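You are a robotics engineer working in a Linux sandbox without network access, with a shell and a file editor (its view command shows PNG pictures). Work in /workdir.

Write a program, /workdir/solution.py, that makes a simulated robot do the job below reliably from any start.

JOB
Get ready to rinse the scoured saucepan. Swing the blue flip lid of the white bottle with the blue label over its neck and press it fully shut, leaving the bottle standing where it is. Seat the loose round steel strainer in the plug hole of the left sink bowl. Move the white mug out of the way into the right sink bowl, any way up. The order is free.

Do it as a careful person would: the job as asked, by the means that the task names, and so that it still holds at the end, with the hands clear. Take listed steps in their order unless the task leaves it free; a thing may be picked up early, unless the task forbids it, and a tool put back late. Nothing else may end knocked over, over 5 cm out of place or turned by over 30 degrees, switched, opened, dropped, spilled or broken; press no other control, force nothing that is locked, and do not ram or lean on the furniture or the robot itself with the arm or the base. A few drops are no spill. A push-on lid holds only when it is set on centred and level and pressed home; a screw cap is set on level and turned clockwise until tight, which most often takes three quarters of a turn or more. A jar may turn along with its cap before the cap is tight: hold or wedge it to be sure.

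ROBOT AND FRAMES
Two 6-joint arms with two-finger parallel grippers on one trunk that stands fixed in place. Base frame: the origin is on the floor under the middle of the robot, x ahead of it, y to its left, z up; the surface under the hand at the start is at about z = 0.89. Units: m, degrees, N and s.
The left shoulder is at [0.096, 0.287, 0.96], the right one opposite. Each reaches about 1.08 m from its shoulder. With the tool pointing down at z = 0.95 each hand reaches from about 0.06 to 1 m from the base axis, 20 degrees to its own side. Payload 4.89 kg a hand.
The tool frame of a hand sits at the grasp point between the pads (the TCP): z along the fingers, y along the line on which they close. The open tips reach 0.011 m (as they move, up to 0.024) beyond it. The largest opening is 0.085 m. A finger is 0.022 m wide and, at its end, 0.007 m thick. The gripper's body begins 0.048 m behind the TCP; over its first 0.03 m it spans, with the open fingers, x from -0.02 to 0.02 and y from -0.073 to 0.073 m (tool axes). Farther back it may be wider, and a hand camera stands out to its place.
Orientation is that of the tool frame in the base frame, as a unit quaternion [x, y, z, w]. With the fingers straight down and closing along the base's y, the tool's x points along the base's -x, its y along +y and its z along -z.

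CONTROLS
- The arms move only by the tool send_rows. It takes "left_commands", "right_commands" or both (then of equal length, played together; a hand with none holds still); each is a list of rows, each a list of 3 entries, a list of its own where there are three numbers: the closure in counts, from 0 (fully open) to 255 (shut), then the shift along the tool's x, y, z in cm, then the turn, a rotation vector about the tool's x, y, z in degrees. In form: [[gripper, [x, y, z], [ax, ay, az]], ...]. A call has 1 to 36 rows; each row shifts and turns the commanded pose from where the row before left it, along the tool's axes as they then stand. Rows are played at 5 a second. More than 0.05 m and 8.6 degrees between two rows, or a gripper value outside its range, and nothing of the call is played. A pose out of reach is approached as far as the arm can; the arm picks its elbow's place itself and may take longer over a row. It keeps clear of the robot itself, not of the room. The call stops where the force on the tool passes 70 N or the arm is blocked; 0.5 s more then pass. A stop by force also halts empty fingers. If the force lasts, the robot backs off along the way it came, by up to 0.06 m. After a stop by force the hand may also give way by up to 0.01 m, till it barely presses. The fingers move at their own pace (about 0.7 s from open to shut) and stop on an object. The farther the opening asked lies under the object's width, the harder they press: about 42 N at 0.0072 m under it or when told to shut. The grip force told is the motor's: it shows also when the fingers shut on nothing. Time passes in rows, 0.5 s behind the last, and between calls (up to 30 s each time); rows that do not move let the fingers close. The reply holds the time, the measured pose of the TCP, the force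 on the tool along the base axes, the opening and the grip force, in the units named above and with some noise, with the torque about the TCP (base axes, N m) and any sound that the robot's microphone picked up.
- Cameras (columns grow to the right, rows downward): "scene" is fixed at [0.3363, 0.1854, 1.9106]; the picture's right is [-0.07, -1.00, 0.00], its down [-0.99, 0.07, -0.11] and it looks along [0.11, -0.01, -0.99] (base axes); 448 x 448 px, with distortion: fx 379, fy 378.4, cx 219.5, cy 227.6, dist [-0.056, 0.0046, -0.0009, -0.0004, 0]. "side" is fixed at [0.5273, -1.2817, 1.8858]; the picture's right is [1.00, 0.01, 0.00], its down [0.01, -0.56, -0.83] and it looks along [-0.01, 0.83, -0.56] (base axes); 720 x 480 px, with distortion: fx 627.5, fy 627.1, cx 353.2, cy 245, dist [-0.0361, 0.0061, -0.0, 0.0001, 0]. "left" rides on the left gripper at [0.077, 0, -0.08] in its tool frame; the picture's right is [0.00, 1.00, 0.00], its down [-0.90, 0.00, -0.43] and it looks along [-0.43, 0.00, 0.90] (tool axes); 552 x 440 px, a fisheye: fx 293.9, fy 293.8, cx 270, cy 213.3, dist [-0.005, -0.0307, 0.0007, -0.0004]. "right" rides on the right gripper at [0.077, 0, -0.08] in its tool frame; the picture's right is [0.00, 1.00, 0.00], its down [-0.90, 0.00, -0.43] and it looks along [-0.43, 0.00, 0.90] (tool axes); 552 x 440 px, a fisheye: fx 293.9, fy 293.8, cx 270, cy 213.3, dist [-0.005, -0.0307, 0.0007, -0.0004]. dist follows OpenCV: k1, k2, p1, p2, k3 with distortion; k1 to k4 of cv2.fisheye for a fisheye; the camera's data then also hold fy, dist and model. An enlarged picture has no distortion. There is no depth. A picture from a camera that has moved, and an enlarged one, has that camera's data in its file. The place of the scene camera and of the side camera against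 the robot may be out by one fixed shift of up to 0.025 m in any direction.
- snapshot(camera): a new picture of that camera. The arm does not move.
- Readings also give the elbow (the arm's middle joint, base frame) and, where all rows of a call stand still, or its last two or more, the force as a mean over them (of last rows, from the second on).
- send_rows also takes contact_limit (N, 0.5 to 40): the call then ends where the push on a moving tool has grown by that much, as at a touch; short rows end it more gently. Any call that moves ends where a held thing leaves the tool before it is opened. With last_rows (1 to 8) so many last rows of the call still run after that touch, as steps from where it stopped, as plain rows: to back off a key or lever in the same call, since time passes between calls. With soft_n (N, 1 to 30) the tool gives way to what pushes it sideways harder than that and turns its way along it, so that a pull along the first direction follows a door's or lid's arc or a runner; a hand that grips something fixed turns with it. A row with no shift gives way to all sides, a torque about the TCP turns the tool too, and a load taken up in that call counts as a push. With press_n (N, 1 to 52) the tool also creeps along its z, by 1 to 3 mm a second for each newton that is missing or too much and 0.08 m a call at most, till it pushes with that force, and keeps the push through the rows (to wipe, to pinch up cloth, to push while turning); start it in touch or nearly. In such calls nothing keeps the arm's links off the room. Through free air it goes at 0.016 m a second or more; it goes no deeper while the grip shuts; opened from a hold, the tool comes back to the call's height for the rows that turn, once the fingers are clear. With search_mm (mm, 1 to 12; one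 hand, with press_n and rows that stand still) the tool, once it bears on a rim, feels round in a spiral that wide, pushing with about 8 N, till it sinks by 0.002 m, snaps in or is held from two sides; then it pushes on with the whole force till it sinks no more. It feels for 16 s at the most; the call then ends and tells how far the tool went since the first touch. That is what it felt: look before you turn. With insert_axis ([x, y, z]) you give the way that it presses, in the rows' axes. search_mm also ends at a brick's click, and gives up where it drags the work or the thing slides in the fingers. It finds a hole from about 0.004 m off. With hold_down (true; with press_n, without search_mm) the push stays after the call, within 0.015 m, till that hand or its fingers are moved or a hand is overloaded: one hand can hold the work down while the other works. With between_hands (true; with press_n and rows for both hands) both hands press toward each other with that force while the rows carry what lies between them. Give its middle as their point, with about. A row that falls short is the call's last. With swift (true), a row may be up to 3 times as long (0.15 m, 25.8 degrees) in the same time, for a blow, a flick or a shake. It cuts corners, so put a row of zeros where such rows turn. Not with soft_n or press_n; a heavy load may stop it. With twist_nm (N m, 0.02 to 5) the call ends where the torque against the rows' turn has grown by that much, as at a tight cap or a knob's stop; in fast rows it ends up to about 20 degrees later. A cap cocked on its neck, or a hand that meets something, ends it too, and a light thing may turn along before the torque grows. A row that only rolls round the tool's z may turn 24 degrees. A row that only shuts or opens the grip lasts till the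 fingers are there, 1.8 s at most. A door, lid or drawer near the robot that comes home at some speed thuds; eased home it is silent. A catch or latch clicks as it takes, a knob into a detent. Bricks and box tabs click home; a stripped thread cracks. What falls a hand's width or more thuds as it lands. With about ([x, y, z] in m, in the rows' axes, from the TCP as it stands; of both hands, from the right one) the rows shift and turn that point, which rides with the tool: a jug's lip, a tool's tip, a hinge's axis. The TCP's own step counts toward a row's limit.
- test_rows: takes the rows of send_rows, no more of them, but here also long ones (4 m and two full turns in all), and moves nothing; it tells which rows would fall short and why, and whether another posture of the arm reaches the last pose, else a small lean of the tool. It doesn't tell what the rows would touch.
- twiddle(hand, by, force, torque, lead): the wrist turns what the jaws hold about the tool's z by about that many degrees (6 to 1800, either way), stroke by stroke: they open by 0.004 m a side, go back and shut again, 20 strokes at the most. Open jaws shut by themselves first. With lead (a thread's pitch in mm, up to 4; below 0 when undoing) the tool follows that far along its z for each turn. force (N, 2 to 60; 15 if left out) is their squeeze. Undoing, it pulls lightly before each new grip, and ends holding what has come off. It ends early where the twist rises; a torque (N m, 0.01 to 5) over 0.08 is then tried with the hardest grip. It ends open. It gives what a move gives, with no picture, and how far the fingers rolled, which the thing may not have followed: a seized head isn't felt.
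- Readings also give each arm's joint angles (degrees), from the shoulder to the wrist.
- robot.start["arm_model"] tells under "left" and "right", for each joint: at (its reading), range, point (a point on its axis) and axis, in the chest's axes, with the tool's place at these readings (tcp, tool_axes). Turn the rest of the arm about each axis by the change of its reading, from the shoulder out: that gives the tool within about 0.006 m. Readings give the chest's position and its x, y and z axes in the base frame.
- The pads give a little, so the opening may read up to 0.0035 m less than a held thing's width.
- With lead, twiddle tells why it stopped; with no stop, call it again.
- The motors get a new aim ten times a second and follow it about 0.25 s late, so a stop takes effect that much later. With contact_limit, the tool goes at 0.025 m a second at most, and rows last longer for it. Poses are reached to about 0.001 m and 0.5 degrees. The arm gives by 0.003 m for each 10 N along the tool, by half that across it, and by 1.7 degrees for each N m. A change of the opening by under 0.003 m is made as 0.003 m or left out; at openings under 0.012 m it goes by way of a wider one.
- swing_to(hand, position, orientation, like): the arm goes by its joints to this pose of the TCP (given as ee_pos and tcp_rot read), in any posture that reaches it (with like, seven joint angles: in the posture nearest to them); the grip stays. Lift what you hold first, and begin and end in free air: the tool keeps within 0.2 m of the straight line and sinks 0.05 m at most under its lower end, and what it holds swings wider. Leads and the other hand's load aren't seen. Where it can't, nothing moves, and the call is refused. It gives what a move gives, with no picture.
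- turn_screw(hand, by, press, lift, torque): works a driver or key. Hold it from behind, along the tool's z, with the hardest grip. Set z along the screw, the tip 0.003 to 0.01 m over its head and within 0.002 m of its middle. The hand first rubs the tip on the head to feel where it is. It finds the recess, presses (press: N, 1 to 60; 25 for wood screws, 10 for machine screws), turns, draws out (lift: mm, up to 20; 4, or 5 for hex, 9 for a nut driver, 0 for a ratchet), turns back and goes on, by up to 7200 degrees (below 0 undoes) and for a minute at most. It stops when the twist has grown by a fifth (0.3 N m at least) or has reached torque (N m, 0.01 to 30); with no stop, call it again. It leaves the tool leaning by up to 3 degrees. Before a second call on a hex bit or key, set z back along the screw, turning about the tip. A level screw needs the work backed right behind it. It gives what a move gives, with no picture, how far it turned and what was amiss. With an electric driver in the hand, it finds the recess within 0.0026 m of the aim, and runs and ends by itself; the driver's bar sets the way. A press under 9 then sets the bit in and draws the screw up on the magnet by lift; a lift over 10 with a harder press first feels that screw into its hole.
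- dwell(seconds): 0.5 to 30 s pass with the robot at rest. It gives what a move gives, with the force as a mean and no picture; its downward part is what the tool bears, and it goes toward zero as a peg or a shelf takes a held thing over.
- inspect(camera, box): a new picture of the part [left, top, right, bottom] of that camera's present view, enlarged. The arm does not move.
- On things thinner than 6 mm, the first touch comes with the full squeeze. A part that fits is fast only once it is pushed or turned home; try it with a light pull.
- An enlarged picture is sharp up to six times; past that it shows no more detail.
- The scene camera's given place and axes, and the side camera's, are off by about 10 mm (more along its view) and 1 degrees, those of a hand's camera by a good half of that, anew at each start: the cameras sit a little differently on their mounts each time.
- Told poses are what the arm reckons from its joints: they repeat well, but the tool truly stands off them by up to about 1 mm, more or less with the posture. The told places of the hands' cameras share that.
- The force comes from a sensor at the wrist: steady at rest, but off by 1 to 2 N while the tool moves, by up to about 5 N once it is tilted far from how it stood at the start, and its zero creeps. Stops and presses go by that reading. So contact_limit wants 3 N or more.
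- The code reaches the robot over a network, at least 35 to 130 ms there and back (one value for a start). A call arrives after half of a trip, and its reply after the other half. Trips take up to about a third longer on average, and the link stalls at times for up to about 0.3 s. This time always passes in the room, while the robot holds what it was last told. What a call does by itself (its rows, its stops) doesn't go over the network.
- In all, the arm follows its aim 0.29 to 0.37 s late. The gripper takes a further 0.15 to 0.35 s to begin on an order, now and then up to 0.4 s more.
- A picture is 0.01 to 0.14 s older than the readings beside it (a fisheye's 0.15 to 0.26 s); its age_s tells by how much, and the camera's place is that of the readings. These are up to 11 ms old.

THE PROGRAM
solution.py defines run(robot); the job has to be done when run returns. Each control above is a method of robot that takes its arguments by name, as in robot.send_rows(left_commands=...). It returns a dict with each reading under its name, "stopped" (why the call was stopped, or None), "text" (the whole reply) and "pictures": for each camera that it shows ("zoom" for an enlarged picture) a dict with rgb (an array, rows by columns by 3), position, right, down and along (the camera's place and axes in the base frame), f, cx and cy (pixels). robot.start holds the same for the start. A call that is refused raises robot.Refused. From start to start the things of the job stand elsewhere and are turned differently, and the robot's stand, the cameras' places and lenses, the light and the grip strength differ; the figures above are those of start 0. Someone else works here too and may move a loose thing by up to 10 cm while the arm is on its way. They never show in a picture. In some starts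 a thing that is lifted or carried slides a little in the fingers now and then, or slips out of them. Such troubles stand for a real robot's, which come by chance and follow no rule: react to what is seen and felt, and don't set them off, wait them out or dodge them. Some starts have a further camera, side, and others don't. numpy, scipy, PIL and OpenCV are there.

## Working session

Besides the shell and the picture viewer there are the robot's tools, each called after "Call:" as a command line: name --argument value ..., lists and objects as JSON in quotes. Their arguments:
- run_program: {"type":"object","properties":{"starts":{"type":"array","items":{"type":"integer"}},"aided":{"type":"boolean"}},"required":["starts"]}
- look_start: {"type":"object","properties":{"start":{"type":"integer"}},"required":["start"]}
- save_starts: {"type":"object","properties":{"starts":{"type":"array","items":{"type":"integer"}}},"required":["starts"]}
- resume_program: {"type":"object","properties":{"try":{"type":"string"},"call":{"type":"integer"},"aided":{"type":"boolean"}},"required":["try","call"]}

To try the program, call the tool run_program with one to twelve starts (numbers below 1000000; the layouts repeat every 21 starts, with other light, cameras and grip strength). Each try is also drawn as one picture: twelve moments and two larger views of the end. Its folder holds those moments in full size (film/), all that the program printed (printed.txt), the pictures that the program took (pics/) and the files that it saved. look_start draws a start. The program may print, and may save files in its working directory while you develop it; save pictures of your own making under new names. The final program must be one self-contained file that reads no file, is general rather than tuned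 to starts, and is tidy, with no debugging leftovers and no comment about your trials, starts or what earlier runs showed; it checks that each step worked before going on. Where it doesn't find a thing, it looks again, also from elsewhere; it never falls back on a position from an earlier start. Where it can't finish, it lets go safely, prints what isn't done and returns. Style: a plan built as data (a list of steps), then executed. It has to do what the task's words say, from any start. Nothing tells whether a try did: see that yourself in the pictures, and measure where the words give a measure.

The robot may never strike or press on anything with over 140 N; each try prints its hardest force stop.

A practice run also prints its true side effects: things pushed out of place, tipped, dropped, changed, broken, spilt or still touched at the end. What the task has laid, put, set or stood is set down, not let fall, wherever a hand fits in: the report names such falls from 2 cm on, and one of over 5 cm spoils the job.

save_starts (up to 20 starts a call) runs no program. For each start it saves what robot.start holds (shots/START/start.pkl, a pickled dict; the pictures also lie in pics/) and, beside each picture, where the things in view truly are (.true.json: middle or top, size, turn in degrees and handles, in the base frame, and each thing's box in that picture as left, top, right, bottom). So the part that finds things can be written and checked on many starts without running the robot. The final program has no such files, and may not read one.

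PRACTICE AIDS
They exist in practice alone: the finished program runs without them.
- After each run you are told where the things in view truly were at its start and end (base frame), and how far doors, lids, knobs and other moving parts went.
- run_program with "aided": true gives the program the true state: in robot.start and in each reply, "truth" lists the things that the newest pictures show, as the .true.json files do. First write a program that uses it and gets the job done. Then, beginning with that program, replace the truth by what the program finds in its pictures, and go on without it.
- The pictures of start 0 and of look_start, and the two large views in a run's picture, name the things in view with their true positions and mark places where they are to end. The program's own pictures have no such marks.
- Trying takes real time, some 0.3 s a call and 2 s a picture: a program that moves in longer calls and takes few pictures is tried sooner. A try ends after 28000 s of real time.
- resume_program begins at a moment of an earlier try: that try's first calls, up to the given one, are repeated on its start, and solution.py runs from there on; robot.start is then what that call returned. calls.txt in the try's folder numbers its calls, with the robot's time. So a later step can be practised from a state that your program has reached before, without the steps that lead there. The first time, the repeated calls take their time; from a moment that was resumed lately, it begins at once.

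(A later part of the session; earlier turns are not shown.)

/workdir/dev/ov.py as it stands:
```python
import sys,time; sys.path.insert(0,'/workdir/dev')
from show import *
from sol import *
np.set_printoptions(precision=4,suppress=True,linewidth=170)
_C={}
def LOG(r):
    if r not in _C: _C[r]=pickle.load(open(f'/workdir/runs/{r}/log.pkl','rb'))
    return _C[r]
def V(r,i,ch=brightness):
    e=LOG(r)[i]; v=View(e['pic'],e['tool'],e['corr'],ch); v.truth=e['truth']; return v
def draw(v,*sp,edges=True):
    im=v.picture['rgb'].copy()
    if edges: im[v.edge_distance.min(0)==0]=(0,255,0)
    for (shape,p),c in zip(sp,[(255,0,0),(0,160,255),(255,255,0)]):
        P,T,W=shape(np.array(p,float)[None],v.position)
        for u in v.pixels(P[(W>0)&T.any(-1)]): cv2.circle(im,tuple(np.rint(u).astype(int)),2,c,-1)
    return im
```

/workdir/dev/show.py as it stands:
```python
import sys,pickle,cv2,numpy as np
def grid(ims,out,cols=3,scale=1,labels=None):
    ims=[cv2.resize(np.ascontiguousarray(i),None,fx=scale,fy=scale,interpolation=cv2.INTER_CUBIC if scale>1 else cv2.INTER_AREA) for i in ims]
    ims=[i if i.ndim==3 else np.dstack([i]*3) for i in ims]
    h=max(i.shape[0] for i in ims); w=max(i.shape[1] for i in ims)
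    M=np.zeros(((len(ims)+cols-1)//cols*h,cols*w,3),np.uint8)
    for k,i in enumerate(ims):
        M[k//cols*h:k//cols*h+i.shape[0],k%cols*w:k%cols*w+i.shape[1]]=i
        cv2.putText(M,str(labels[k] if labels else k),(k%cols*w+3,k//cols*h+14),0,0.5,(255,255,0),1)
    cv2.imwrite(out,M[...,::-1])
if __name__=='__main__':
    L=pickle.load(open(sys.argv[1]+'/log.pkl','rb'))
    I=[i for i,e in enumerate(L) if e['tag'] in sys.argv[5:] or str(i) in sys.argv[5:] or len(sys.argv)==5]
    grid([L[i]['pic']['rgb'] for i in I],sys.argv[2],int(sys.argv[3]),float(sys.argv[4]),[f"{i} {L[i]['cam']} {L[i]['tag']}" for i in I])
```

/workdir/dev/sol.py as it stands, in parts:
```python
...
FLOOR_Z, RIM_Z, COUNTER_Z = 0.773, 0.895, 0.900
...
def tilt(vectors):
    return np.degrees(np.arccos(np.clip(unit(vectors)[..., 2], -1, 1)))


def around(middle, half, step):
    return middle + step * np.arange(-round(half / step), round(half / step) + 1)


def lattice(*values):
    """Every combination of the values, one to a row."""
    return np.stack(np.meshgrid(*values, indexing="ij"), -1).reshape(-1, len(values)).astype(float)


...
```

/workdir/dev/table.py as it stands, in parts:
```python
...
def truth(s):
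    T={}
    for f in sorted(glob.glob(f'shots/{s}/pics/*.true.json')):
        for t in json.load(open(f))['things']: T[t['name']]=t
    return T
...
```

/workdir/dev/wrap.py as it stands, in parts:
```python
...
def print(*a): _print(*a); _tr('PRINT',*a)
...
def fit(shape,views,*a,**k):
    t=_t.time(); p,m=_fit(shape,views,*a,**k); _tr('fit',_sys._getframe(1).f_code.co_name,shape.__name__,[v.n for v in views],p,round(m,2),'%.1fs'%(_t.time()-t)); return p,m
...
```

Call:
run_program --starts '[17]' --aided true

```text
start 17: the program ran to its end; ended at 578 s after 316 calls; force stops 0; side effects: none; picture: runs/015_start17/film.png
truly, at the start (base frame, m): cream cleaner flip lid middle [0.673, 0.02, 0.995], turned to 120.0 degrees (shut 0.0, open 150.0); sink strainer middle [0.325, 0.318, 0.91], turned -90.0 degrees; left plug hole top [0.584, 0.385, 0.749], turned -90.0 degrees; mug middle [0.51, 0.258, 0.813], turned 102.0 degrees; right sink bowl top [0.594, -0.051, 0.773], turned -90.0 degrees; tap lever middle [0.721, 0.12, 0.988], turned to -0.0 degrees (shut 0.0, open 24.0); cream cleaner middle [0.64, 0.02, 0.876], turned -90.0 degrees; sponge middle [0.5, -0.345, 0.916]; soap pump middle [0.801, -0.175, 0.976], slid to -0.0 (shut 0.0, open 0.013); tap heat control middle [0.733, 0.131, 0.963], turned to 45.0 degrees (shut 45.0, open -45.0); steel scourer middle [0.613, -0.344, 0.915]; washing-up liquid middle [0.715, -0.345, 1.012], turned -15.0 degrees; tap spout middle [0.691, 0.194, 0.954], turned to 0.0 degrees (shut 0.0, open 113.0)
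truly, at the end (base frame, m): cream cleaner flip lid middle [0.673, 0.02, 0.995], turned to 120.0 degrees (shut 0.0, open 150.0); sink strainer middle [0.582, 0.383, 0.759], turned -73.0 degrees; left plug hole top [0.584, 0.385, 0.749], turned -90.0 degrees; mug middle [0.527, 0.024, 0.814], turned 103.0 degrees; right sink bowl top [0.594, -0.051, 0.773], turned -90.0 degrees; tap spout middle [0.691, 0.194, 0.954], turned to 0.0 degrees (shut 0.0, open 113.0); saucepan middle [0.588, 0.322, 0.818], turned 134.0 degrees; tap lever middle [0.721, 0.12, 0.988], turned to -0.0 degrees (shut 0.0, open 24.0); drinking glass middle [0.665, 0.419, 0.829], turned -90.0 degrees; tap heat control middle [0.733, 0.131, 0.963], turned to 45.0 degrees (shut 45.0, open -45.0); sponge middle [0.5, -0.345, 0.916]; dishwasher program dial middle [0.305, -0.61, 0.777], turned to 0.0 degrees (shut 0.0, open 240.0); steel scourer middle [0.613, -0.344, 0.915]; cream cleaner middle [0.64, 0.02, 0.876], turned -90.0 degrees; washing-up liquid middle [0.715, -0.345, 1.012], turned -15.0 degrees
truly, parts that move: cream cleaner flip lid turns from 0 (shut) to 150 (open) degrees: 120 at the start, 120 to 120 on the way, 120 at the end; tap lever turns from 0 (shut) to 24 (open) degrees: -0 at the start, -0 to -0 on the way, -0 at the end; soap pump slides from 0 (shut) to 13 (open) mm: -0 at the start, -0 to -0 on the way, -0 at the end; tap heat control turns from 45 (shut) to -45 (open) degrees: 45 at the start, 45 to 45 on the way, 45 at the end; tap spout turns from 0 (shut) to 113 (open) degrees: 0 at the start, 0 to 0 on the way, 0 at the end; lamp switch turns from -8 (shut) to 8 (open) degrees: 8 at the start, 8 to 8 on the way, 8 at the end; left sink cupboard door turns from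 0 (shut) to 80 (open) degrees: 0 at the start, 0 to 0 on the way, 0 at the end; dishwasher program dial turns from 0 (shut) to 240 (open) degrees: 0 at the start, 0 to 0 on the way, 0 at the end
All done.
```

```bash
cd /workdir && grep -vE 'study_left|way_out|sight_hole' runs/015_start17/trace.txt | cut -c1-250 | sed -n '/search strainer/,$p'
```

```text
184.1 fit search strainer_outline [23, 24] [0.3247 0.317  0.919  0.     0.     1.    ] 0.52 0.4s
184.1 reachable [  0.3207   0.3208   0.9356  43.9042 -13.5985  12.5609] 0.4s
193.9 fit confirm strainer_outline [25] [0.3261 0.3191 0.919  0.     0.     1.    ] 0.56 0.2s
198.7     [0.3224 0.3232 0.9357] w 0.0256 [-0.2, -0.4, 0.9] {'contact_limit': 3} TOUCH  strainer [0.323, 0.319, 0.91] y-91 t0
200.1     [0.3226 0.3234 0.935 ] w 0.0256 [-0.6, -0.7, 1.6] {'contact_limit': 3} TOUCH 
202.2     [0.3226 0.3234 0.935 ] w 0.0137 [-0.6, -0.7, 0.7]    strainer [0.325, 0.318, 0.91] y-92 t0
204.3     [0.3217 0.3228 0.9758] w 0.0137 [-0.4, -0.3, -0.2]    strainer [0.324, 0.317, 0.951] y-91 t1
209.6     [0.587  0.4031 0.9601] w 0.0137 [-0.4, -0.2, 0.7]    strainer [0.59, 0.4, 0.935] y-91 t4
217.6     [0.5814 0.3874 0.7986] w 0.0137 [-0.6, -0.1, 0.1] {'contact_limit': 3.5}   strainer [0.584, 0.382, 0.774] y-92 t0
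220.2     [0.581  0.3878 0.7834] w 0.0137 [-1.0, -0.3, 0.8] {'contact_limit': 3.5} TOUCH  strainer [0.583, 0.383, 0.759] y-92 t1
221.4     [0.5807 0.3877 0.7834] w 0.0137 [-1.2, -0.1, 0.7] {'contact_limit': 3.5} TOUCH 
241.3 fit strainer_is_seated strainer_outline [26, 27] [0.5833 0.3817 0.768  0.     0.     1.    ] 0.6 0.3s
241.3 reachable [  0.5797   0.3875   0.7846  43.9042 -13.5985  12.5609] 1.6s
257.3 VIEWS [28, 29] {'name': 'sink strainer', 'centre': [0.583, 0.383, 0.759], 'size': [0.073, 0.074, 0.02], 'yaw': -92.0, 'tilt': 0, 'foot_top_z': [0.749, 0.768], 'handles': [[0.583, 0.383, 0.765]]}
267.7 fit strainer_is_seated strainer_outline [30, 31] [0.5832 0.3816 0.768  0.     0.     1.    ] 0.58 0.4s
267.7 seated True
285.5     [0.5804 0.3885 0.8012] w 0.0212 [-0.3, 0.0, 0.0] {'contact_limit': 3.5}  
288.9     [0.5787 0.3852 0.7822] w 0.0212 [-0.7, -0.4, 0.7] {'contact_limit': 3.5} TOUCH 
290.2     [0.5791 0.3854 0.7816] w 0.0212 [-0.4, -0.6, 0.5] {'contact_limit': 3.5} TOUCH  strainer [0.581, 0.384, 0.759] y-92 t0
291.9     [0.5791 0.3853 0.7817] w 0.0137 [-0.7, -0.7, 0.6]    strainer [0.583, 0.382, 0.759] y-92 t0
293.8     [0.5784 0.3851 0.8019] w 0.0137 [-0.4, -0.5, -0.2]    strainer [0.582, 0.382, 0.779] y-92 t0
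295.1     [0.5838 0.3917 0.8017] w 0.0137 [-0.5, -0.1, 0.2]    strainer [0.587, 0.389, 0.779] y-92 t1
298.1     [0.5841 0.3909 0.7843] w 0.0137 [-0.5, -0.7, 0.6] {'contact_limit': 3.5} TOUCH  strainer [0.588, 0.389, 0.762] y-89 t10
299.2     [0.584  0.3909 0.7843] w 0.0137 [-0.3, -1.0, 0.9] {'contact_limit': 3.5} TOUCH 
299.2 OFF (4, 4) [ 0.0043  0.0034 -0.0003  0.1298  0.192   0.0211]
305.7     [0.5871 0.4042 0.9593] w 0.0187 [-0.8, -0.5, -0.1]    strainer [0.584, 0.386, 0.759] y-91 t0
317.0 VIEWS [32, 33] {'name': 'sink strainer', 'centre': [0.584, 0.386, 0.759], 'size': [0.073, 0.074, 0.02], 'yaw': -91.0, 'tilt': 0, 'foot_top_z': [0.749, 0.768], 'handles': [[0.584, 0.385, 0.765]]}
329.7 fit strainer_is_seated strainer_outline [34, 35] [0.5849 0.384  0.768  0.     0.     1.    ] 0.62 0.4s
329.7 seated True
347.8     [0.5787 0.3862 0.8003] w 0.0209 [-0.6, 0.0, 0.3] {'contact_limit': 3.5}  
351.1     [0.5797 0.3888 0.7826] w 0.0209 [-0.8, -0.4, 0.3] {'contact_limit': 3.5} TOUCH 
352.3     [0.58   0.3889 0.7821] w 0.0209 [-0.3, 0.0, 0.3] {'contact_limit': 3.5} TOUCH 
356.2     [0.5798 0.3888 0.8029] w 0.0137 [-0.6, -0.5, 0.1]    strainer [0.584, 0.386, 0.78] y-90 t0
357.3     [0.58   0.3962 0.8027] w 0.0137 [-0.4, -0.4, 0.0]    strainer [0.584, 0.394, 0.779] y-89 t0
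359.7     [0.5803 0.396  0.7908] w 0.0137 [-0.3, -0.1, 0.6] {'contact_limit': 3.5} TOUCH  strainer [0.585, 0.394, 0.768] y-87 t7
360.9     [0.5803 0.3966 0.7906] w 0.0137 [-0.8, -0.3, 0.1] {'contact_limit': 3.5} TOUCH 
360.9 OFF (0, 9) [ 0.0006  0.0091  0.006   0.2374 -0.049  -0.3385]
362.6     [0.5804 0.3966 0.7907] w 0.018 [-0.5, -0.1, 0.3]    strainer [0.585, 0.395, 0.763] y-87 t14
367.3     [0.5856 0.4043 0.9601] w 0.018 [-0.5, -0.5, 0.2]    strainer [0.585, 0.393, 0.762] y-87 t12
378.6 VIEWS [36, 37] {'name': 'sink strainer', 'centre': [0.585, 0.393, 0.762], 'size': [0.073, 0.074, 0.02], 'yaw': -87.0, 'tilt': 12, 'foot_top_z': [0.744, 0.781], 'handles': [[0.585, 0.391, 0.769]]}
391.2 fit strainer_is_seated strainer_outline [38, 39] [0.5868 0.3917 0.768  0.     0.     1.    ] 0.49 0.3s
391.2 seated False
409.2     [0.5788 0.3869 0.8009] w 0.0209 [-0.8, -0.2, 0.4] {'contact_limit': 3.5}  
412.3     [0.5814 0.395  0.79  ] w 0.0209 [-0.6, -1.4, 0.7] {'contact_limit': 3.5} TOUCH 
413.5     [0.5815 0.3949 0.7896] w 0.0209 [-0.7, -1.1, 0.7] {'contact_limit': 3.5} TOUCH 
415.4     [0.582  0.3952 0.7918] w 0.0 [0.3, -0.7, 6.5]    strainer [0.583, 0.385, 0.759] y-65 t0
421.6     [0.5885 0.3981 0.7923] w 0.0 [-0.5, -0.3, 1.0] {'contact_limit': 3.5} TOUCH 
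422.7     [0.5885 0.3981 0.7923] w 0.0 [-0.8, -0.6, 0.4] {'contact_limit': 3.5} TOUCH 
422.7 OFF (9, 11) [ 0.0088  0.0106  0.0077 -0.0856 -0.1963  0.1362]
424.4     [0.5887 0.3984 0.7933] w 0.018 [-1.1, -0.6, 3.6]    strainer [0.581, 0.388, 0.759] y-65 t0
442.0 VIEWS [40, 41] {'name': 'sink strainer', 'centre': [0.581, 0.387, 0.759], 'size': [0.073, 0.074, 0.02], 'yaw': -65.0, 'tilt': 0, 'foot_top_z': [0.749, 0.768], 'handles': [[0.581, 0.387, 0.765]]}
454.6 fit strainer_is_seated strainer_outline [42, 43] [0.5816 0.3855 0.768  0.     0.     1.    ] 0.6 0.3s
454.6 seated True
472.6     [0.5797 0.3859 0.801 ] w 0.0212 [-0.6, -0.1, 0.5] {'contact_limit': 3.5}  
476.0     [0.5771 0.3896 0.7827] w 0.0209 [-0.2, -0.8, 1.0] {'contact_limit': 3.5} TOUCH 
477.2     [0.5774 0.3894 0.7824] w 0.0209 [0.1, -1.3, 0.8] {'contact_limit': 3.5} TOUCH 
480.9     [0.5769 0.3896 0.8029] w 0.0133 [-0.9, -0.2, -0.3]    strainer [0.581, 0.387, 0.779] y-65 t0
482.0     [0.5725 0.3897 0.8028] w 0.0133 [-0.6, -0.6, -0.2]    strainer [0.577, 0.387, 0.779] y-65 t1
484.4     [0.573  0.3892 0.7908] w 0.0133 [-0.5, -0.5, 0.0] {'contact_limit': 3.5} TOUCH  strainer [0.577, 0.387, 0.767] y-67 t3
485.7     [0.5733 0.389  0.7895] w 0.0133 [-0.7, -0.6, -0.5] {'contact_limit': 3.5} TOUCH  strainer [0.577, 0.387, 0.766] y-68 t6
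485.7 OFF (-7, 2) [-0.0064  0.0015  0.0049 -0.1289 -0.1372  0.0242]
487.2     [0.5724 0.3898 0.7897] w 0.0184 [-0.6, -0.2, -0.3]    strainer [0.577, 0.388, 0.762] y-69 t11
492.0     [0.587  0.4035 0.9603] w 0.0184 [-0.6, -0.2, -0.4]    strainer [0.579, 0.387, 0.761] y-69 t9
503.3 VIEWS [44, 45] {'name': 'sink strainer', 'centre': [0.579, 0.387, 0.761], 'size': [0.073, 0.074, 0.02], 'yaw': -69.0, 'tilt': 9, 'foot_top_z': [0.744, 0.779], 'handles': [[0.58, 0.386, 0.768]]}
516.0 fit strainer_is_seated strainer_outline [46, 47] [0.5809 0.3857 0.768  0.     0.     1.    ] 0.59 0.3s
516.0 seated True
534.2     [0.5805 0.3877 0.8007] w 0.0216 [-0.7, 0.0, 0.4] {'contact_limit': 3.5}  
537.8     [0.575  0.3897 0.7842] w 0.0212 [-0.1, -1.0, 0.5] {'contact_limit': 3.5} TOUCH  strainer [0.581, 0.387, 0.759] y-66 t0
538.9     [0.5754 0.3896 0.7837] w 0.0212 [0.9, -1.2, 0.7] {'contact_limit': 3.5} TOUCH 
542.8     [0.5745 0.3899 0.8042] w 0.0115 [-0.9, -0.3, -0.8]    strainer [0.582, 0.387, 0.777] y-68 t15
544.7     [0.5845 0.4051 0.8065] w 0.0115 [-1.3, -5.2, 6.5]   {'the left forearm leant on something, up to 42 N': '', 'hardest press of base, trunk or arm so far': '42 N'} strainer [0.592, 0.402, 0.78] y-67 t14
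546.1     [0.585  0.4052 0.8056] w 0.0115 [-0.9, -2.1, 1.9] {'contact_limit': 3.5} TOUCH {'the left forearm leant on something, up to 44 N': '', 'hardest press of base, trunk or arm so far': '44 N'}
547.2     [0.5845 0.4049 0.8054] w 0.0115 [-1.4, -0.7, -0.4] {'contact_limit': 3.5} TOUCH {'the left forearm leant on something, up to 39 N': '', 'hardest press of base, trunk or arm so far': '44 N'}
547.2 OFF (6, 22) [ 0.0048  0.0174  0.0208 -0.0213  0.3638 -0.0301]
548.9     [0.5845 0.4047 0.8054] w 0.0184 [-1.1, -0.3, -0.4]   {'the left forearm leant on something, up to 18 N': '', 'hardest press of base, trunk or arm so far': '44 N'} strainer [0.582, 0.383, 0.759] y-73 t0
553.1     [0.5866 0.4047 0.9599] w 0.0184 [-0.9, -0.8, -0.1]   {'the left forearm leant on something, up to 14 N': '', 'hardest press of base, trunk or arm so far': '44 N'}
557.5     [0.5329 0.3844 0.9403] w 0.0184 [-0.4, -0.4, 0.0]   {'hardest press of base, trunk or arm so far': '44 N'}
563.2     [0.5463 0.3704 0.9398] w 0.0184 [-0.6, -0.3, 0.1]   {'hardest press of base, trunk or arm so far': '44 N'}
564.4 VIEWS [48, 49] {'name': 'sink strainer', 'centre': [0.582, 0.383, 0.759], 'size': [0.073, 0.074, 0.02], 'yaw': -73.0, 'tilt': 0, 'foot_top_z': [0.749, 0.768], 'handles': [[0.582, 0.383, 0.765]]}
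569.2     [0.5246 0.3602 1.12  ] w 0.0184 [-0.2, -0.2, -0.1]   {'hardest press of base, trunk or arm so far': '44 N'}
571.5     [0.5246 0.3602 1.1199] w 0.0853 [-0.4, 0.1, -0.3]   {'hardest press of base, trunk or arm so far': '44 N'}
576.3     [0.5652 0.3472 1.1201] w 0.0853 [-0.6, -0.4, -0.2]   {'hardest press of base, trunk or arm so far': '44 N'}
577.4 fit strainer_is_seated strainer_outline [50, 51] [0.5831 0.382  0.768  0.     0.     1.    ] 0.6 0.3s
577.4 seated True
577.4 PRINT All done.
577.4 real 578.2691564559937 cpu 26.025000132
```

```bash
cd /workdir && grep -l leant runs/*/*.txt; grep -nE ' 54[2-8]\.' runs/015_start17/calls.txt | cut -c1-200; ls runs/015_start17 runs/015_start17/film; cat > solution.py <<'E'
import numpy as np
def run(robot):
    s=robot.start
    print({k:v for k,v in s.items() if k.startswith('left')})
    for c in ('scene','side'):
        try: robot.snapshot(camera=c)
        except robot.Refused as e: print(e)
    robot.inspect(camera='scene',box=[0,120,200,440])
E
```

```text
runs/003_start0/printed.txt
runs/015_start17/trace.txt
294:294 542.8 s send_rows
295:295 544.7 s send_rows
296:296 546.1 s send_rows
297:297 547.2 s send_rows
298:298 548.9 s send_rows
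runs/015_start17:
calls.txt
film
film.png
log.pkl
pics
printed.txt
solution.py
trace.txt

runs/015_start17/film:
00_0s.png
01_24s.png
02_54s.png
03_80s.png
04_102s.png
05_131s.png
06_183s.png
07_233s.png
08_294s.png
09_367s.png
10_492s.png
11_578s.png
```

Call:
resume_program --try "015_start17" --call 296 --aided true

```text
start 17: the program ran to its end; ended at 547 s after 3 calls; force stops 0; side effects: left strainer is still touched; picture: runs/016_start17/film.png
truly, at the start (base frame, m): cream cleaner flip lid middle [0.673, 0.02, 0.995], turned to 120.0 degrees (shut 0.0, open 150.0); sink strainer middle [0.325, 0.318, 0.91], turned -90.0 degrees; left plug hole top [0.584, 0.385, 0.749], turned -90.0 degrees; mug middle [0.51, 0.258, 0.813], turned 102.0 degrees; right sink bowl top [0.594, -0.051, 0.773], turned -90.0 degrees; tap lever middle [0.721, 0.12, 0.988], turned to -0.0 degrees (shut 0.0, open 24.0); cream cleaner middle [0.64, 0.02, 0.876], turned -90.0 degrees; sponge middle [0.5, -0.345, 0.916]; soap pump middle [0.801, -0.175, 0.976], slid to -0.0 (shut 0.0, open 0.013); tap heat control middle [0.733, 0.131, 0.963], turned to 45.0 degrees (shut 45.0, open -45.0); steel scourer middle [0.613, -0.344, 0.915]; washing-up liquid middle [0.715, -0.345, 1.012], turned -15.0 degrees; tap spout middle [0.691, 0.194, 0.954], turned to 0.0 degrees (shut 0.0, open 113.0)
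truly, at the end (base frame, m): cream cleaner flip lid middle [0.673, 0.02, 0.995], turned to 120.0 degrees (shut 0.0, open 150.0); sink strainer middle [0.593, 0.403, 0.779], turned -67.0 degrees; left plug hole top [0.584, 0.385, 0.749], turned -90.0 degrees; mug middle [0.527, 0.024, 0.814], turned 103.0 degrees; right sink bowl top [0.594, -0.051, 0.773], turned -90.0 degrees; drinking glass middle [0.665, 0.419, 0.829], turned -90.0 degrees; saucepan middle [0.588, 0.322, 0.818], turned 134.0 degrees; tap spout middle [0.691, 0.194, 0.954], turned to 0.0 degrees (shut 0.0, open 113.0); sponge middle [0.5, -0.345, 0.916]; tap heat control middle [0.733, 0.131, 0.963], turned to 45.0 degrees (shut 45.0, open -45.0); tap lever middle [0.721, 0.12, 0.988], turned to -0.0 degrees (shut 0.0, open 24.0); dishwasher program dial middle [0.305, -0.61, 0.777], turned to 0.0 degrees (shut 0.0, open 240.0); cream cleaner middle [0.64, 0.02, 0.876], turned -90.0 degrees; steel scourer middle [0.613, -0.344, 0.915]; washing-up liquid middle [0.715, -0.345, 1.012], turned -15.0 degrees; left sink cupboard door middle [0.342, 0.362, 0.434], turned to 0.0 degrees (shut 0.0, open 80.0)
truly, parts that move: cream cleaner flip lid turns from 0 (shut) to 150 (open) degrees: 120 at the start, 120 to 120 on the way, 120 at the end; tap lever turns from 0 (shut) to 24 (open) degrees: -0 at the start, -0 to -0 on the way, -0 at the end; soap pump slides from 0 (shut) to 13 (open) mm: -0 at the start, -0 to -0 on the way, -0 at the end; tap heat control turns from 45 (shut) to -45 (open) degrees: 45 at the start, 45 to 45 on the way, 45 at the end; tap spout turns from 0 (shut) to 113 (open) degrees: 0 at the start, 0 to 0 on the way, 0 at the end; lamp switch turns from -8 (shut) to 8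 (open) degrees: 8 at the start, 8 to 8 on the way, 8 at the end; left sink cupboard door turns from 0 (shut) to 80 (open) degrees: 0 at the start, 0 to 0 on the way, 0 at the end; dishwasher program dial turns from 0 (shut) to 240 (open) degrees: 0 at the start, 0 to 0 on the way, 0 at the end
{'left_ee_pos': [0.5851, 0.4051, 0.8059], 'left_tcp_rot': [-0.37, 0.915, -0.144, 0.067], 'left_contact_force': [-0.9, -2.1, 1.9], 'left_ft_torque': [0.09, -0.2, 0.06], 'left_grip_width': 0.0115, 'left_finger_force': 26.4, 'left_joint angles': [-21.1, 20.8, 0.0, 128.2, 157.2, 73.6, 24.1], 'left_elbow': [0.2041, 0.4681, 1.3571], "left joints allow a turn about the tool's z of": [190.0, -150.0]}
```

```bash
cd /workdir && grep -B8 leant runs/003_start0/printed.txt | cut -c1-300 | head -30; ls runs/016*/ runs/016*/pics
```

```text
right_elbow: [0.0797, -0.4031, 1.3839]
left joints allow a turn about the tool's z of: [160.0, -180.0]
chest position: [-0.0001, 0.0001, 0.9599]
chest axes: [[1.0, 0.0, 0.0], [0.0, 1.0, 0.0], [0.0, 0.0, 1.0]]
dict_keys(['stopped', 'text', 'time', 'left_ee_pos', 'left_tcp_rot', 'left_contact_force', 'left_ft_torque', 'left_grip_width', 'left_finger_force', 'left_joint angles', 'left_elbow', 'right_ee_pos', 'right_tcp_rot', 'right_contact_force', 'right_ft_torque', 'right_grip_width', 'right_finger_force',
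{'position': array([0.393 , 0.3809, 1.1797]), 'right': array([ 1.7e-03,  1.0e+00, -1.0e-04]), 'down': array([ 0.9027, -0.0015,  0.4303]), 'along': array([ 4.303e-01, -7.000e-04, -9.027e-01]), 'f': 1111.3, 'cx': 267.7, 'cy': 285.2, 'age_s': 0.247, 'rgb': (552, 552, 3)}
{'stopped': None, 'text': '3.78 times; it has an f, cx and cy of its own', '3.78 times; it has an f, cx and cy of its own': '', 'truth': [{'name': 'cream cleaner flip lid', 'centre': [0.673, 0.02, 0.995], 'handles': [[0.681, 0.02, 1.016]], 'moves': 'turns', 'axis': [0.0, 1.0, 0.0], 'pivot': [0.66, 0
3.4 left [0.3601, 0.37, 1.04] F [-0.4, -0.2, 1.0] T [0.04, -0.05, 0.01] w 0.0851 0.1 stop None {}
7.8 left [0.3317, 0.4276, 0.9958] F [-0.6, 2.5, -0.1] T [-0.33, -0.06, 0.02] w 0.0851 0.0 stop stopped in row 14 (left hand): the arm was blocked; the commanded pose is now the measured one {'the left wrist leant on something, up to 77 N': '', 'hardest press of base, trunk or arm so far': '75 N', 's
runs/016_start17/:
calls.txt
film
film.png
pics
printed.txt
solution.py

runs/016_start17/pics:
343_scene.json
343_scene.png
344_side.json
344_side.png
345_zoom.json
345_zoom.png
```

```bash
cd /workdir && python3 - <<'E'
import sys; sys.path.insert(0,'dev')
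from show import *
import glob
ims=[cv2.imread(f)[...,::-1] for f in ['runs/016_start17/pics/345_zoom.png','runs/016_start17/pics/344_side.png']+sorted(glob.glob('runs/016_start17/film/*'))[-1:]]+[cv2.imread('shots/17/pics/000_scene.png')[...,::-1]]
print([i.shape for i in ims]); grid(ims,'dev/a.png',2,1)
import pickle
print(pickle.load(open('shots/17/start.pkl','rb'))['arm_model']['left'])
E
```

```text
[(448, 448, 3), (480, 720, 3), (400, 640, 3), (448, 448, 3)]
{'at': [-17.82, -14.66, 0.0, 86.9, 72.24, 90.01, -17.9], 'range': [[-170.0, 170.0], [-95.0, 112.0], [0.0, 0.0], [2.0, 164.0], [-66.0, 273.0], [-170.0, 170.0], [-175.0, 175.0]], 'point': [[0.06, 0.42, 0.0], [0.1022, 0.2886, 0.0], [0.1022, 0.2886, 0.0], [-0.0402, 0.3804, 0.4112], [0.3152, 0.4947, 0.5307], [0.354, 0.3738, 0.5307], [0.4492, 0.4044, 0.4307]], 'axis': [[0.0, 0.0, -1.0], [-0.306, 0.952, 0.0], [0.0, 0.0, 0.0], [-0.306, 0.952, 0.0], [0.306, -0.952, 0.0], [0.952, 0.306, 0.0], [0.0001, -0.0002, 1.0]], 'slides': [False, False, False, False, False, False, False], 'tcp': [0.4492, 0.4044, 0.2887], 'tool_axes': [[-1.0, 0.0013, 0.0001], [0.0013, 1.0, 0.0002], [-0.0001, 0.0002, -1.0]]}
```

View /workdir/dev/a.png

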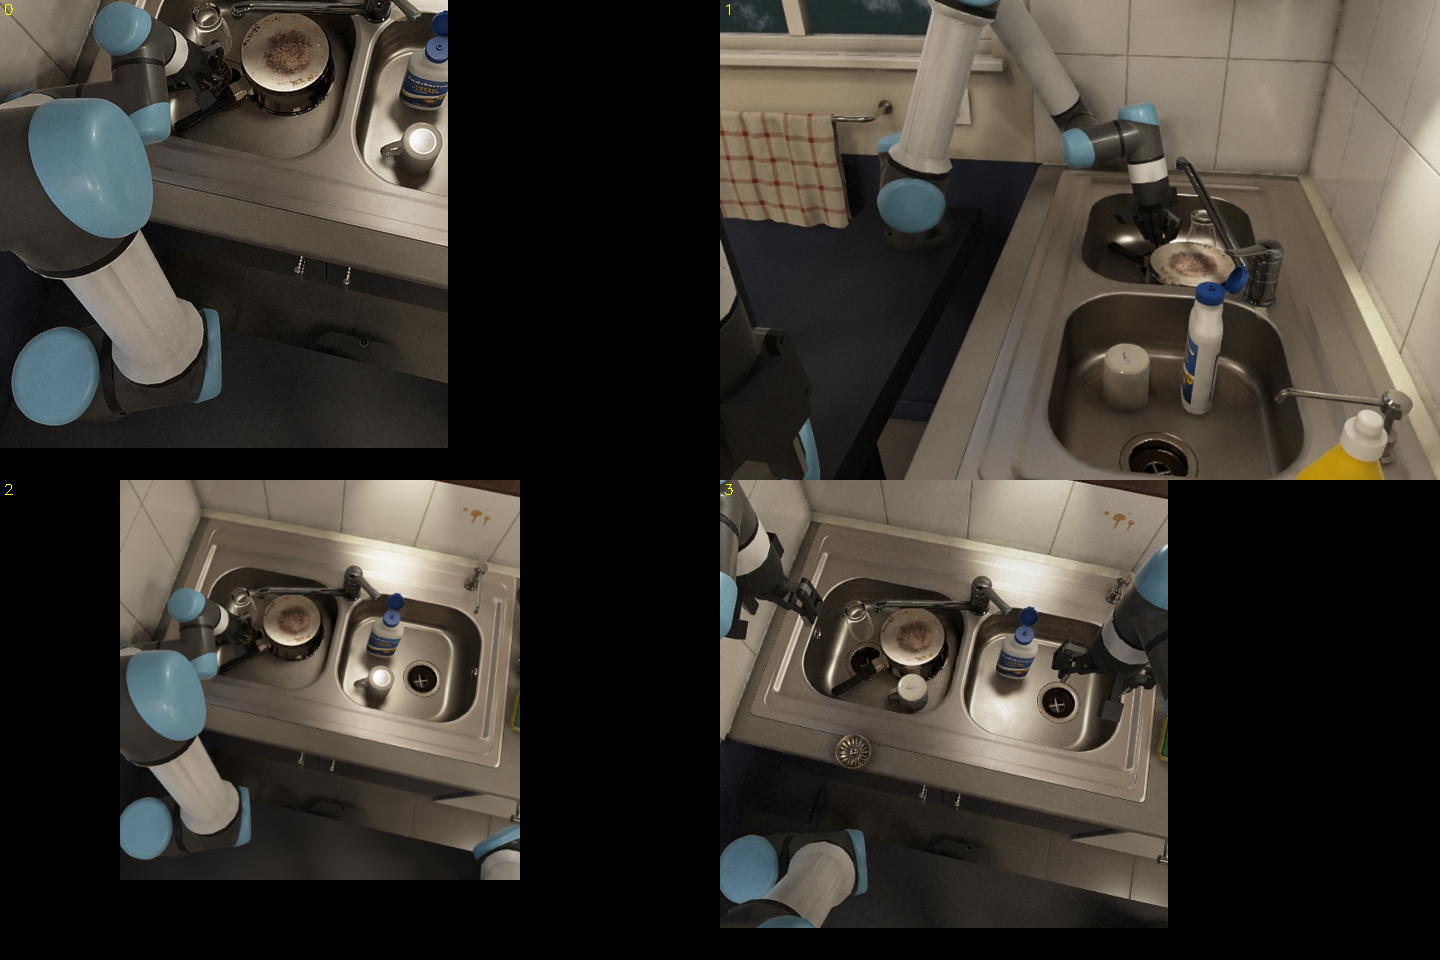

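```bash
cd /workdir && cat > dev/v10.py <<'E'
from ov import *
r='015_start17'; ims=[]
for b in (28,32,36,40,44,48):
  for f in [(0,1),(0,1,3),(0,1,2,3),(2,3)]:
    vs=[V(r,b+i) for i in f]; t=vs[-1].truth['sink strainer']
    h,m=fit(hole_outline,vs,lattice(around(.584,.004,.001),around(.384,.004,.001),FLOOR_Z),[.001,.001,.001],.002,.0006)
    g=lattice(around(h[0], 0.01, 0.002), around(h[1], 0.01, 0.002), around(.770, 0.003, 0.003), around(0,.2,.2),around(0,.2,.2),1)
    p,k=fit(strainer_outline,vs,g,[0.001, 0.001, 0.002, 0.06, 0.06, 0], 0.002,.0006); print(b,f,t['centre'],t['tilt'],h,round(m,2),((p[:3]-h)*1000).round(1),tilt(p[3:]).round(1),round(k,2))
    if f==(0,1) and b in(28,36,44): ims+=[draw(v,(strainer_outline,p),(hole_outline,h),edges=False) for v in vs]
grid(ims[::2]+ims[1::2],'dev/a.png',3,.8)
E
python3 dev/v10.py
```

```text
28 (0, 1) [0.583, 0.383, 0.759] 0 [0.5837 0.3839 0.7756] 0.52 [-0.5 -2.5 -6.2] 2.1 0.46
28 (0, 1, 3) [0.583, 0.383, 0.759] 0 [0.5842 0.3841 0.7749] 0.56 [-1.1 -2.6 -5.6] 2.6 0.47
28 (0, 1, 2, 3) [0.583, 0.383, 0.759] 0 [0.5843 0.3842 0.7731] 0.62 [-1.2 -2.7 -3.9] 2.2 0.45
28 (2, 3) [0.583, 0.383, 0.759] 0 [0.5843 0.3842 0.7731] 0.67 [-1.3 -2.7 -3.1] 4.2 0.49
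32 (0, 1) [0.584, 0.386, 0.759] 0 [0.5845 0.3841 0.773 ] 0.59 [ 0.9  0.1 -4.1] 1.6 0.49
32 (0, 1, 3) [0.584, 0.386, 0.759] 0 [0.5842 0.384  0.7733] 0.62 [ 0.7  0.1 -3.8] 1.8 0.48
32 (0, 1, 2, 3) [0.584, 0.386, 0.759] 0 [0.5843 0.384  0.7732] 0.63 [ 0.5 -0.1 -3.1] 2.7 0.48
32 (2, 3) [0.584, 0.386, 0.759] 0 [0.5842 0.3839 0.7732] 0.69 [ 0.7 -0.1 -3.8] 4.2 0.54
36 (0, 1) [0.585, 0.393, 0.762] 12 [0.584  0.3849 0.7763] 0.43 [ 2.3  5.  -3.1] 10.8 0.4
36 (0, 1, 3) [0.585, 0.393, 0.762] 12 [0.5842 0.3847 0.776 ] 0.45 [ 1.6  4.7 -2.8] 12.7 0.45
36 (0, 1, 2, 3) [0.585, 0.393, 0.762] 12 [0.5843 0.3849 0.7758] 0.43 [ 1.5  4.4 -2.4] 13.1 0.44
36 (2, 3) [0.585, 0.393, 0.762] 12 [0.5843 0.3844 0.7731] 0.53 [1.5 5.1 0.1] 13.8 0.51
40 (0, 1) [0.581, 0.387, 0.759] 0 [0.5844 0.3842 0.7729] 0.58 [-2.9  1.2 -2.5] 1.9 0.46
40 (0, 1, 3) [0.581, 0.387, 0.759] 0 [0.5842 0.3838 0.7735] 0.57 [-2.8  1.5 -3.4] 1.3 0.49
40 (0, 1, 2, 3) [0.581, 0.387, 0.759] 0 [0.5841 0.384  0.7732] 0.57 [-2.7  1.4 -3.2] 0.6 0.47
40 (2, 3) [0.581, 0.387, 0.759] 0 [0.5842 0.3839 0.773 ] 0.59 [-2.8  1.5 -3.3] 3.1 0.49
44 (0, 1) [0.579, 0.387, 0.761] 9 [0.584  0.3843 0.7734] 0.57 [-2.7  1.2 -0.5] 9.9 0.49
44 (0, 1, 3) [0.579, 0.387, 0.761] 9 [0.5845 0.384  0.7729] 0.58 [-3.1  1.5 -0. ] 9.9 0.47
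44 (0, 1, 2, 3) [0.579, 0.387, 0.761] 9 [0.5845 0.3843 0.7728] 0.56 [-3.2  1.2  0. ] 10.0 0.49
44 (2, 3) [0.579, 0.387, 0.761] 9 [0.5845 0.384  0.7726] 0.6 [-3.1  1.2 -0.3] 10.0 0.5
48 (0, 1) [0.582, 0.383, 0.759] 0 [0.5845 0.384  0.7743] 0.51 [-1.3 -2.2 -4.7] 0.6 0.47
48 (0, 1, 3) [0.582, 0.383, 0.759] 0 [0.5843 0.384  0.773 ] 0.61 [-1.4 -2.2 -2.7] 0.6 0.46
48 (0, 1, 2, 3) [0.582, 0.383, 0.759] 0 [0.5843 0.3841 0.773 ] 0.62 [-1.4 -2.2 -2.8] 0.7 0.47
48 (2, 3) [0.582, 0.383, 0.759] 0 [0.5843 0.3842 0.7731] 0.68 [-1.7 -2.  -5.7] 7.2 0.5
```

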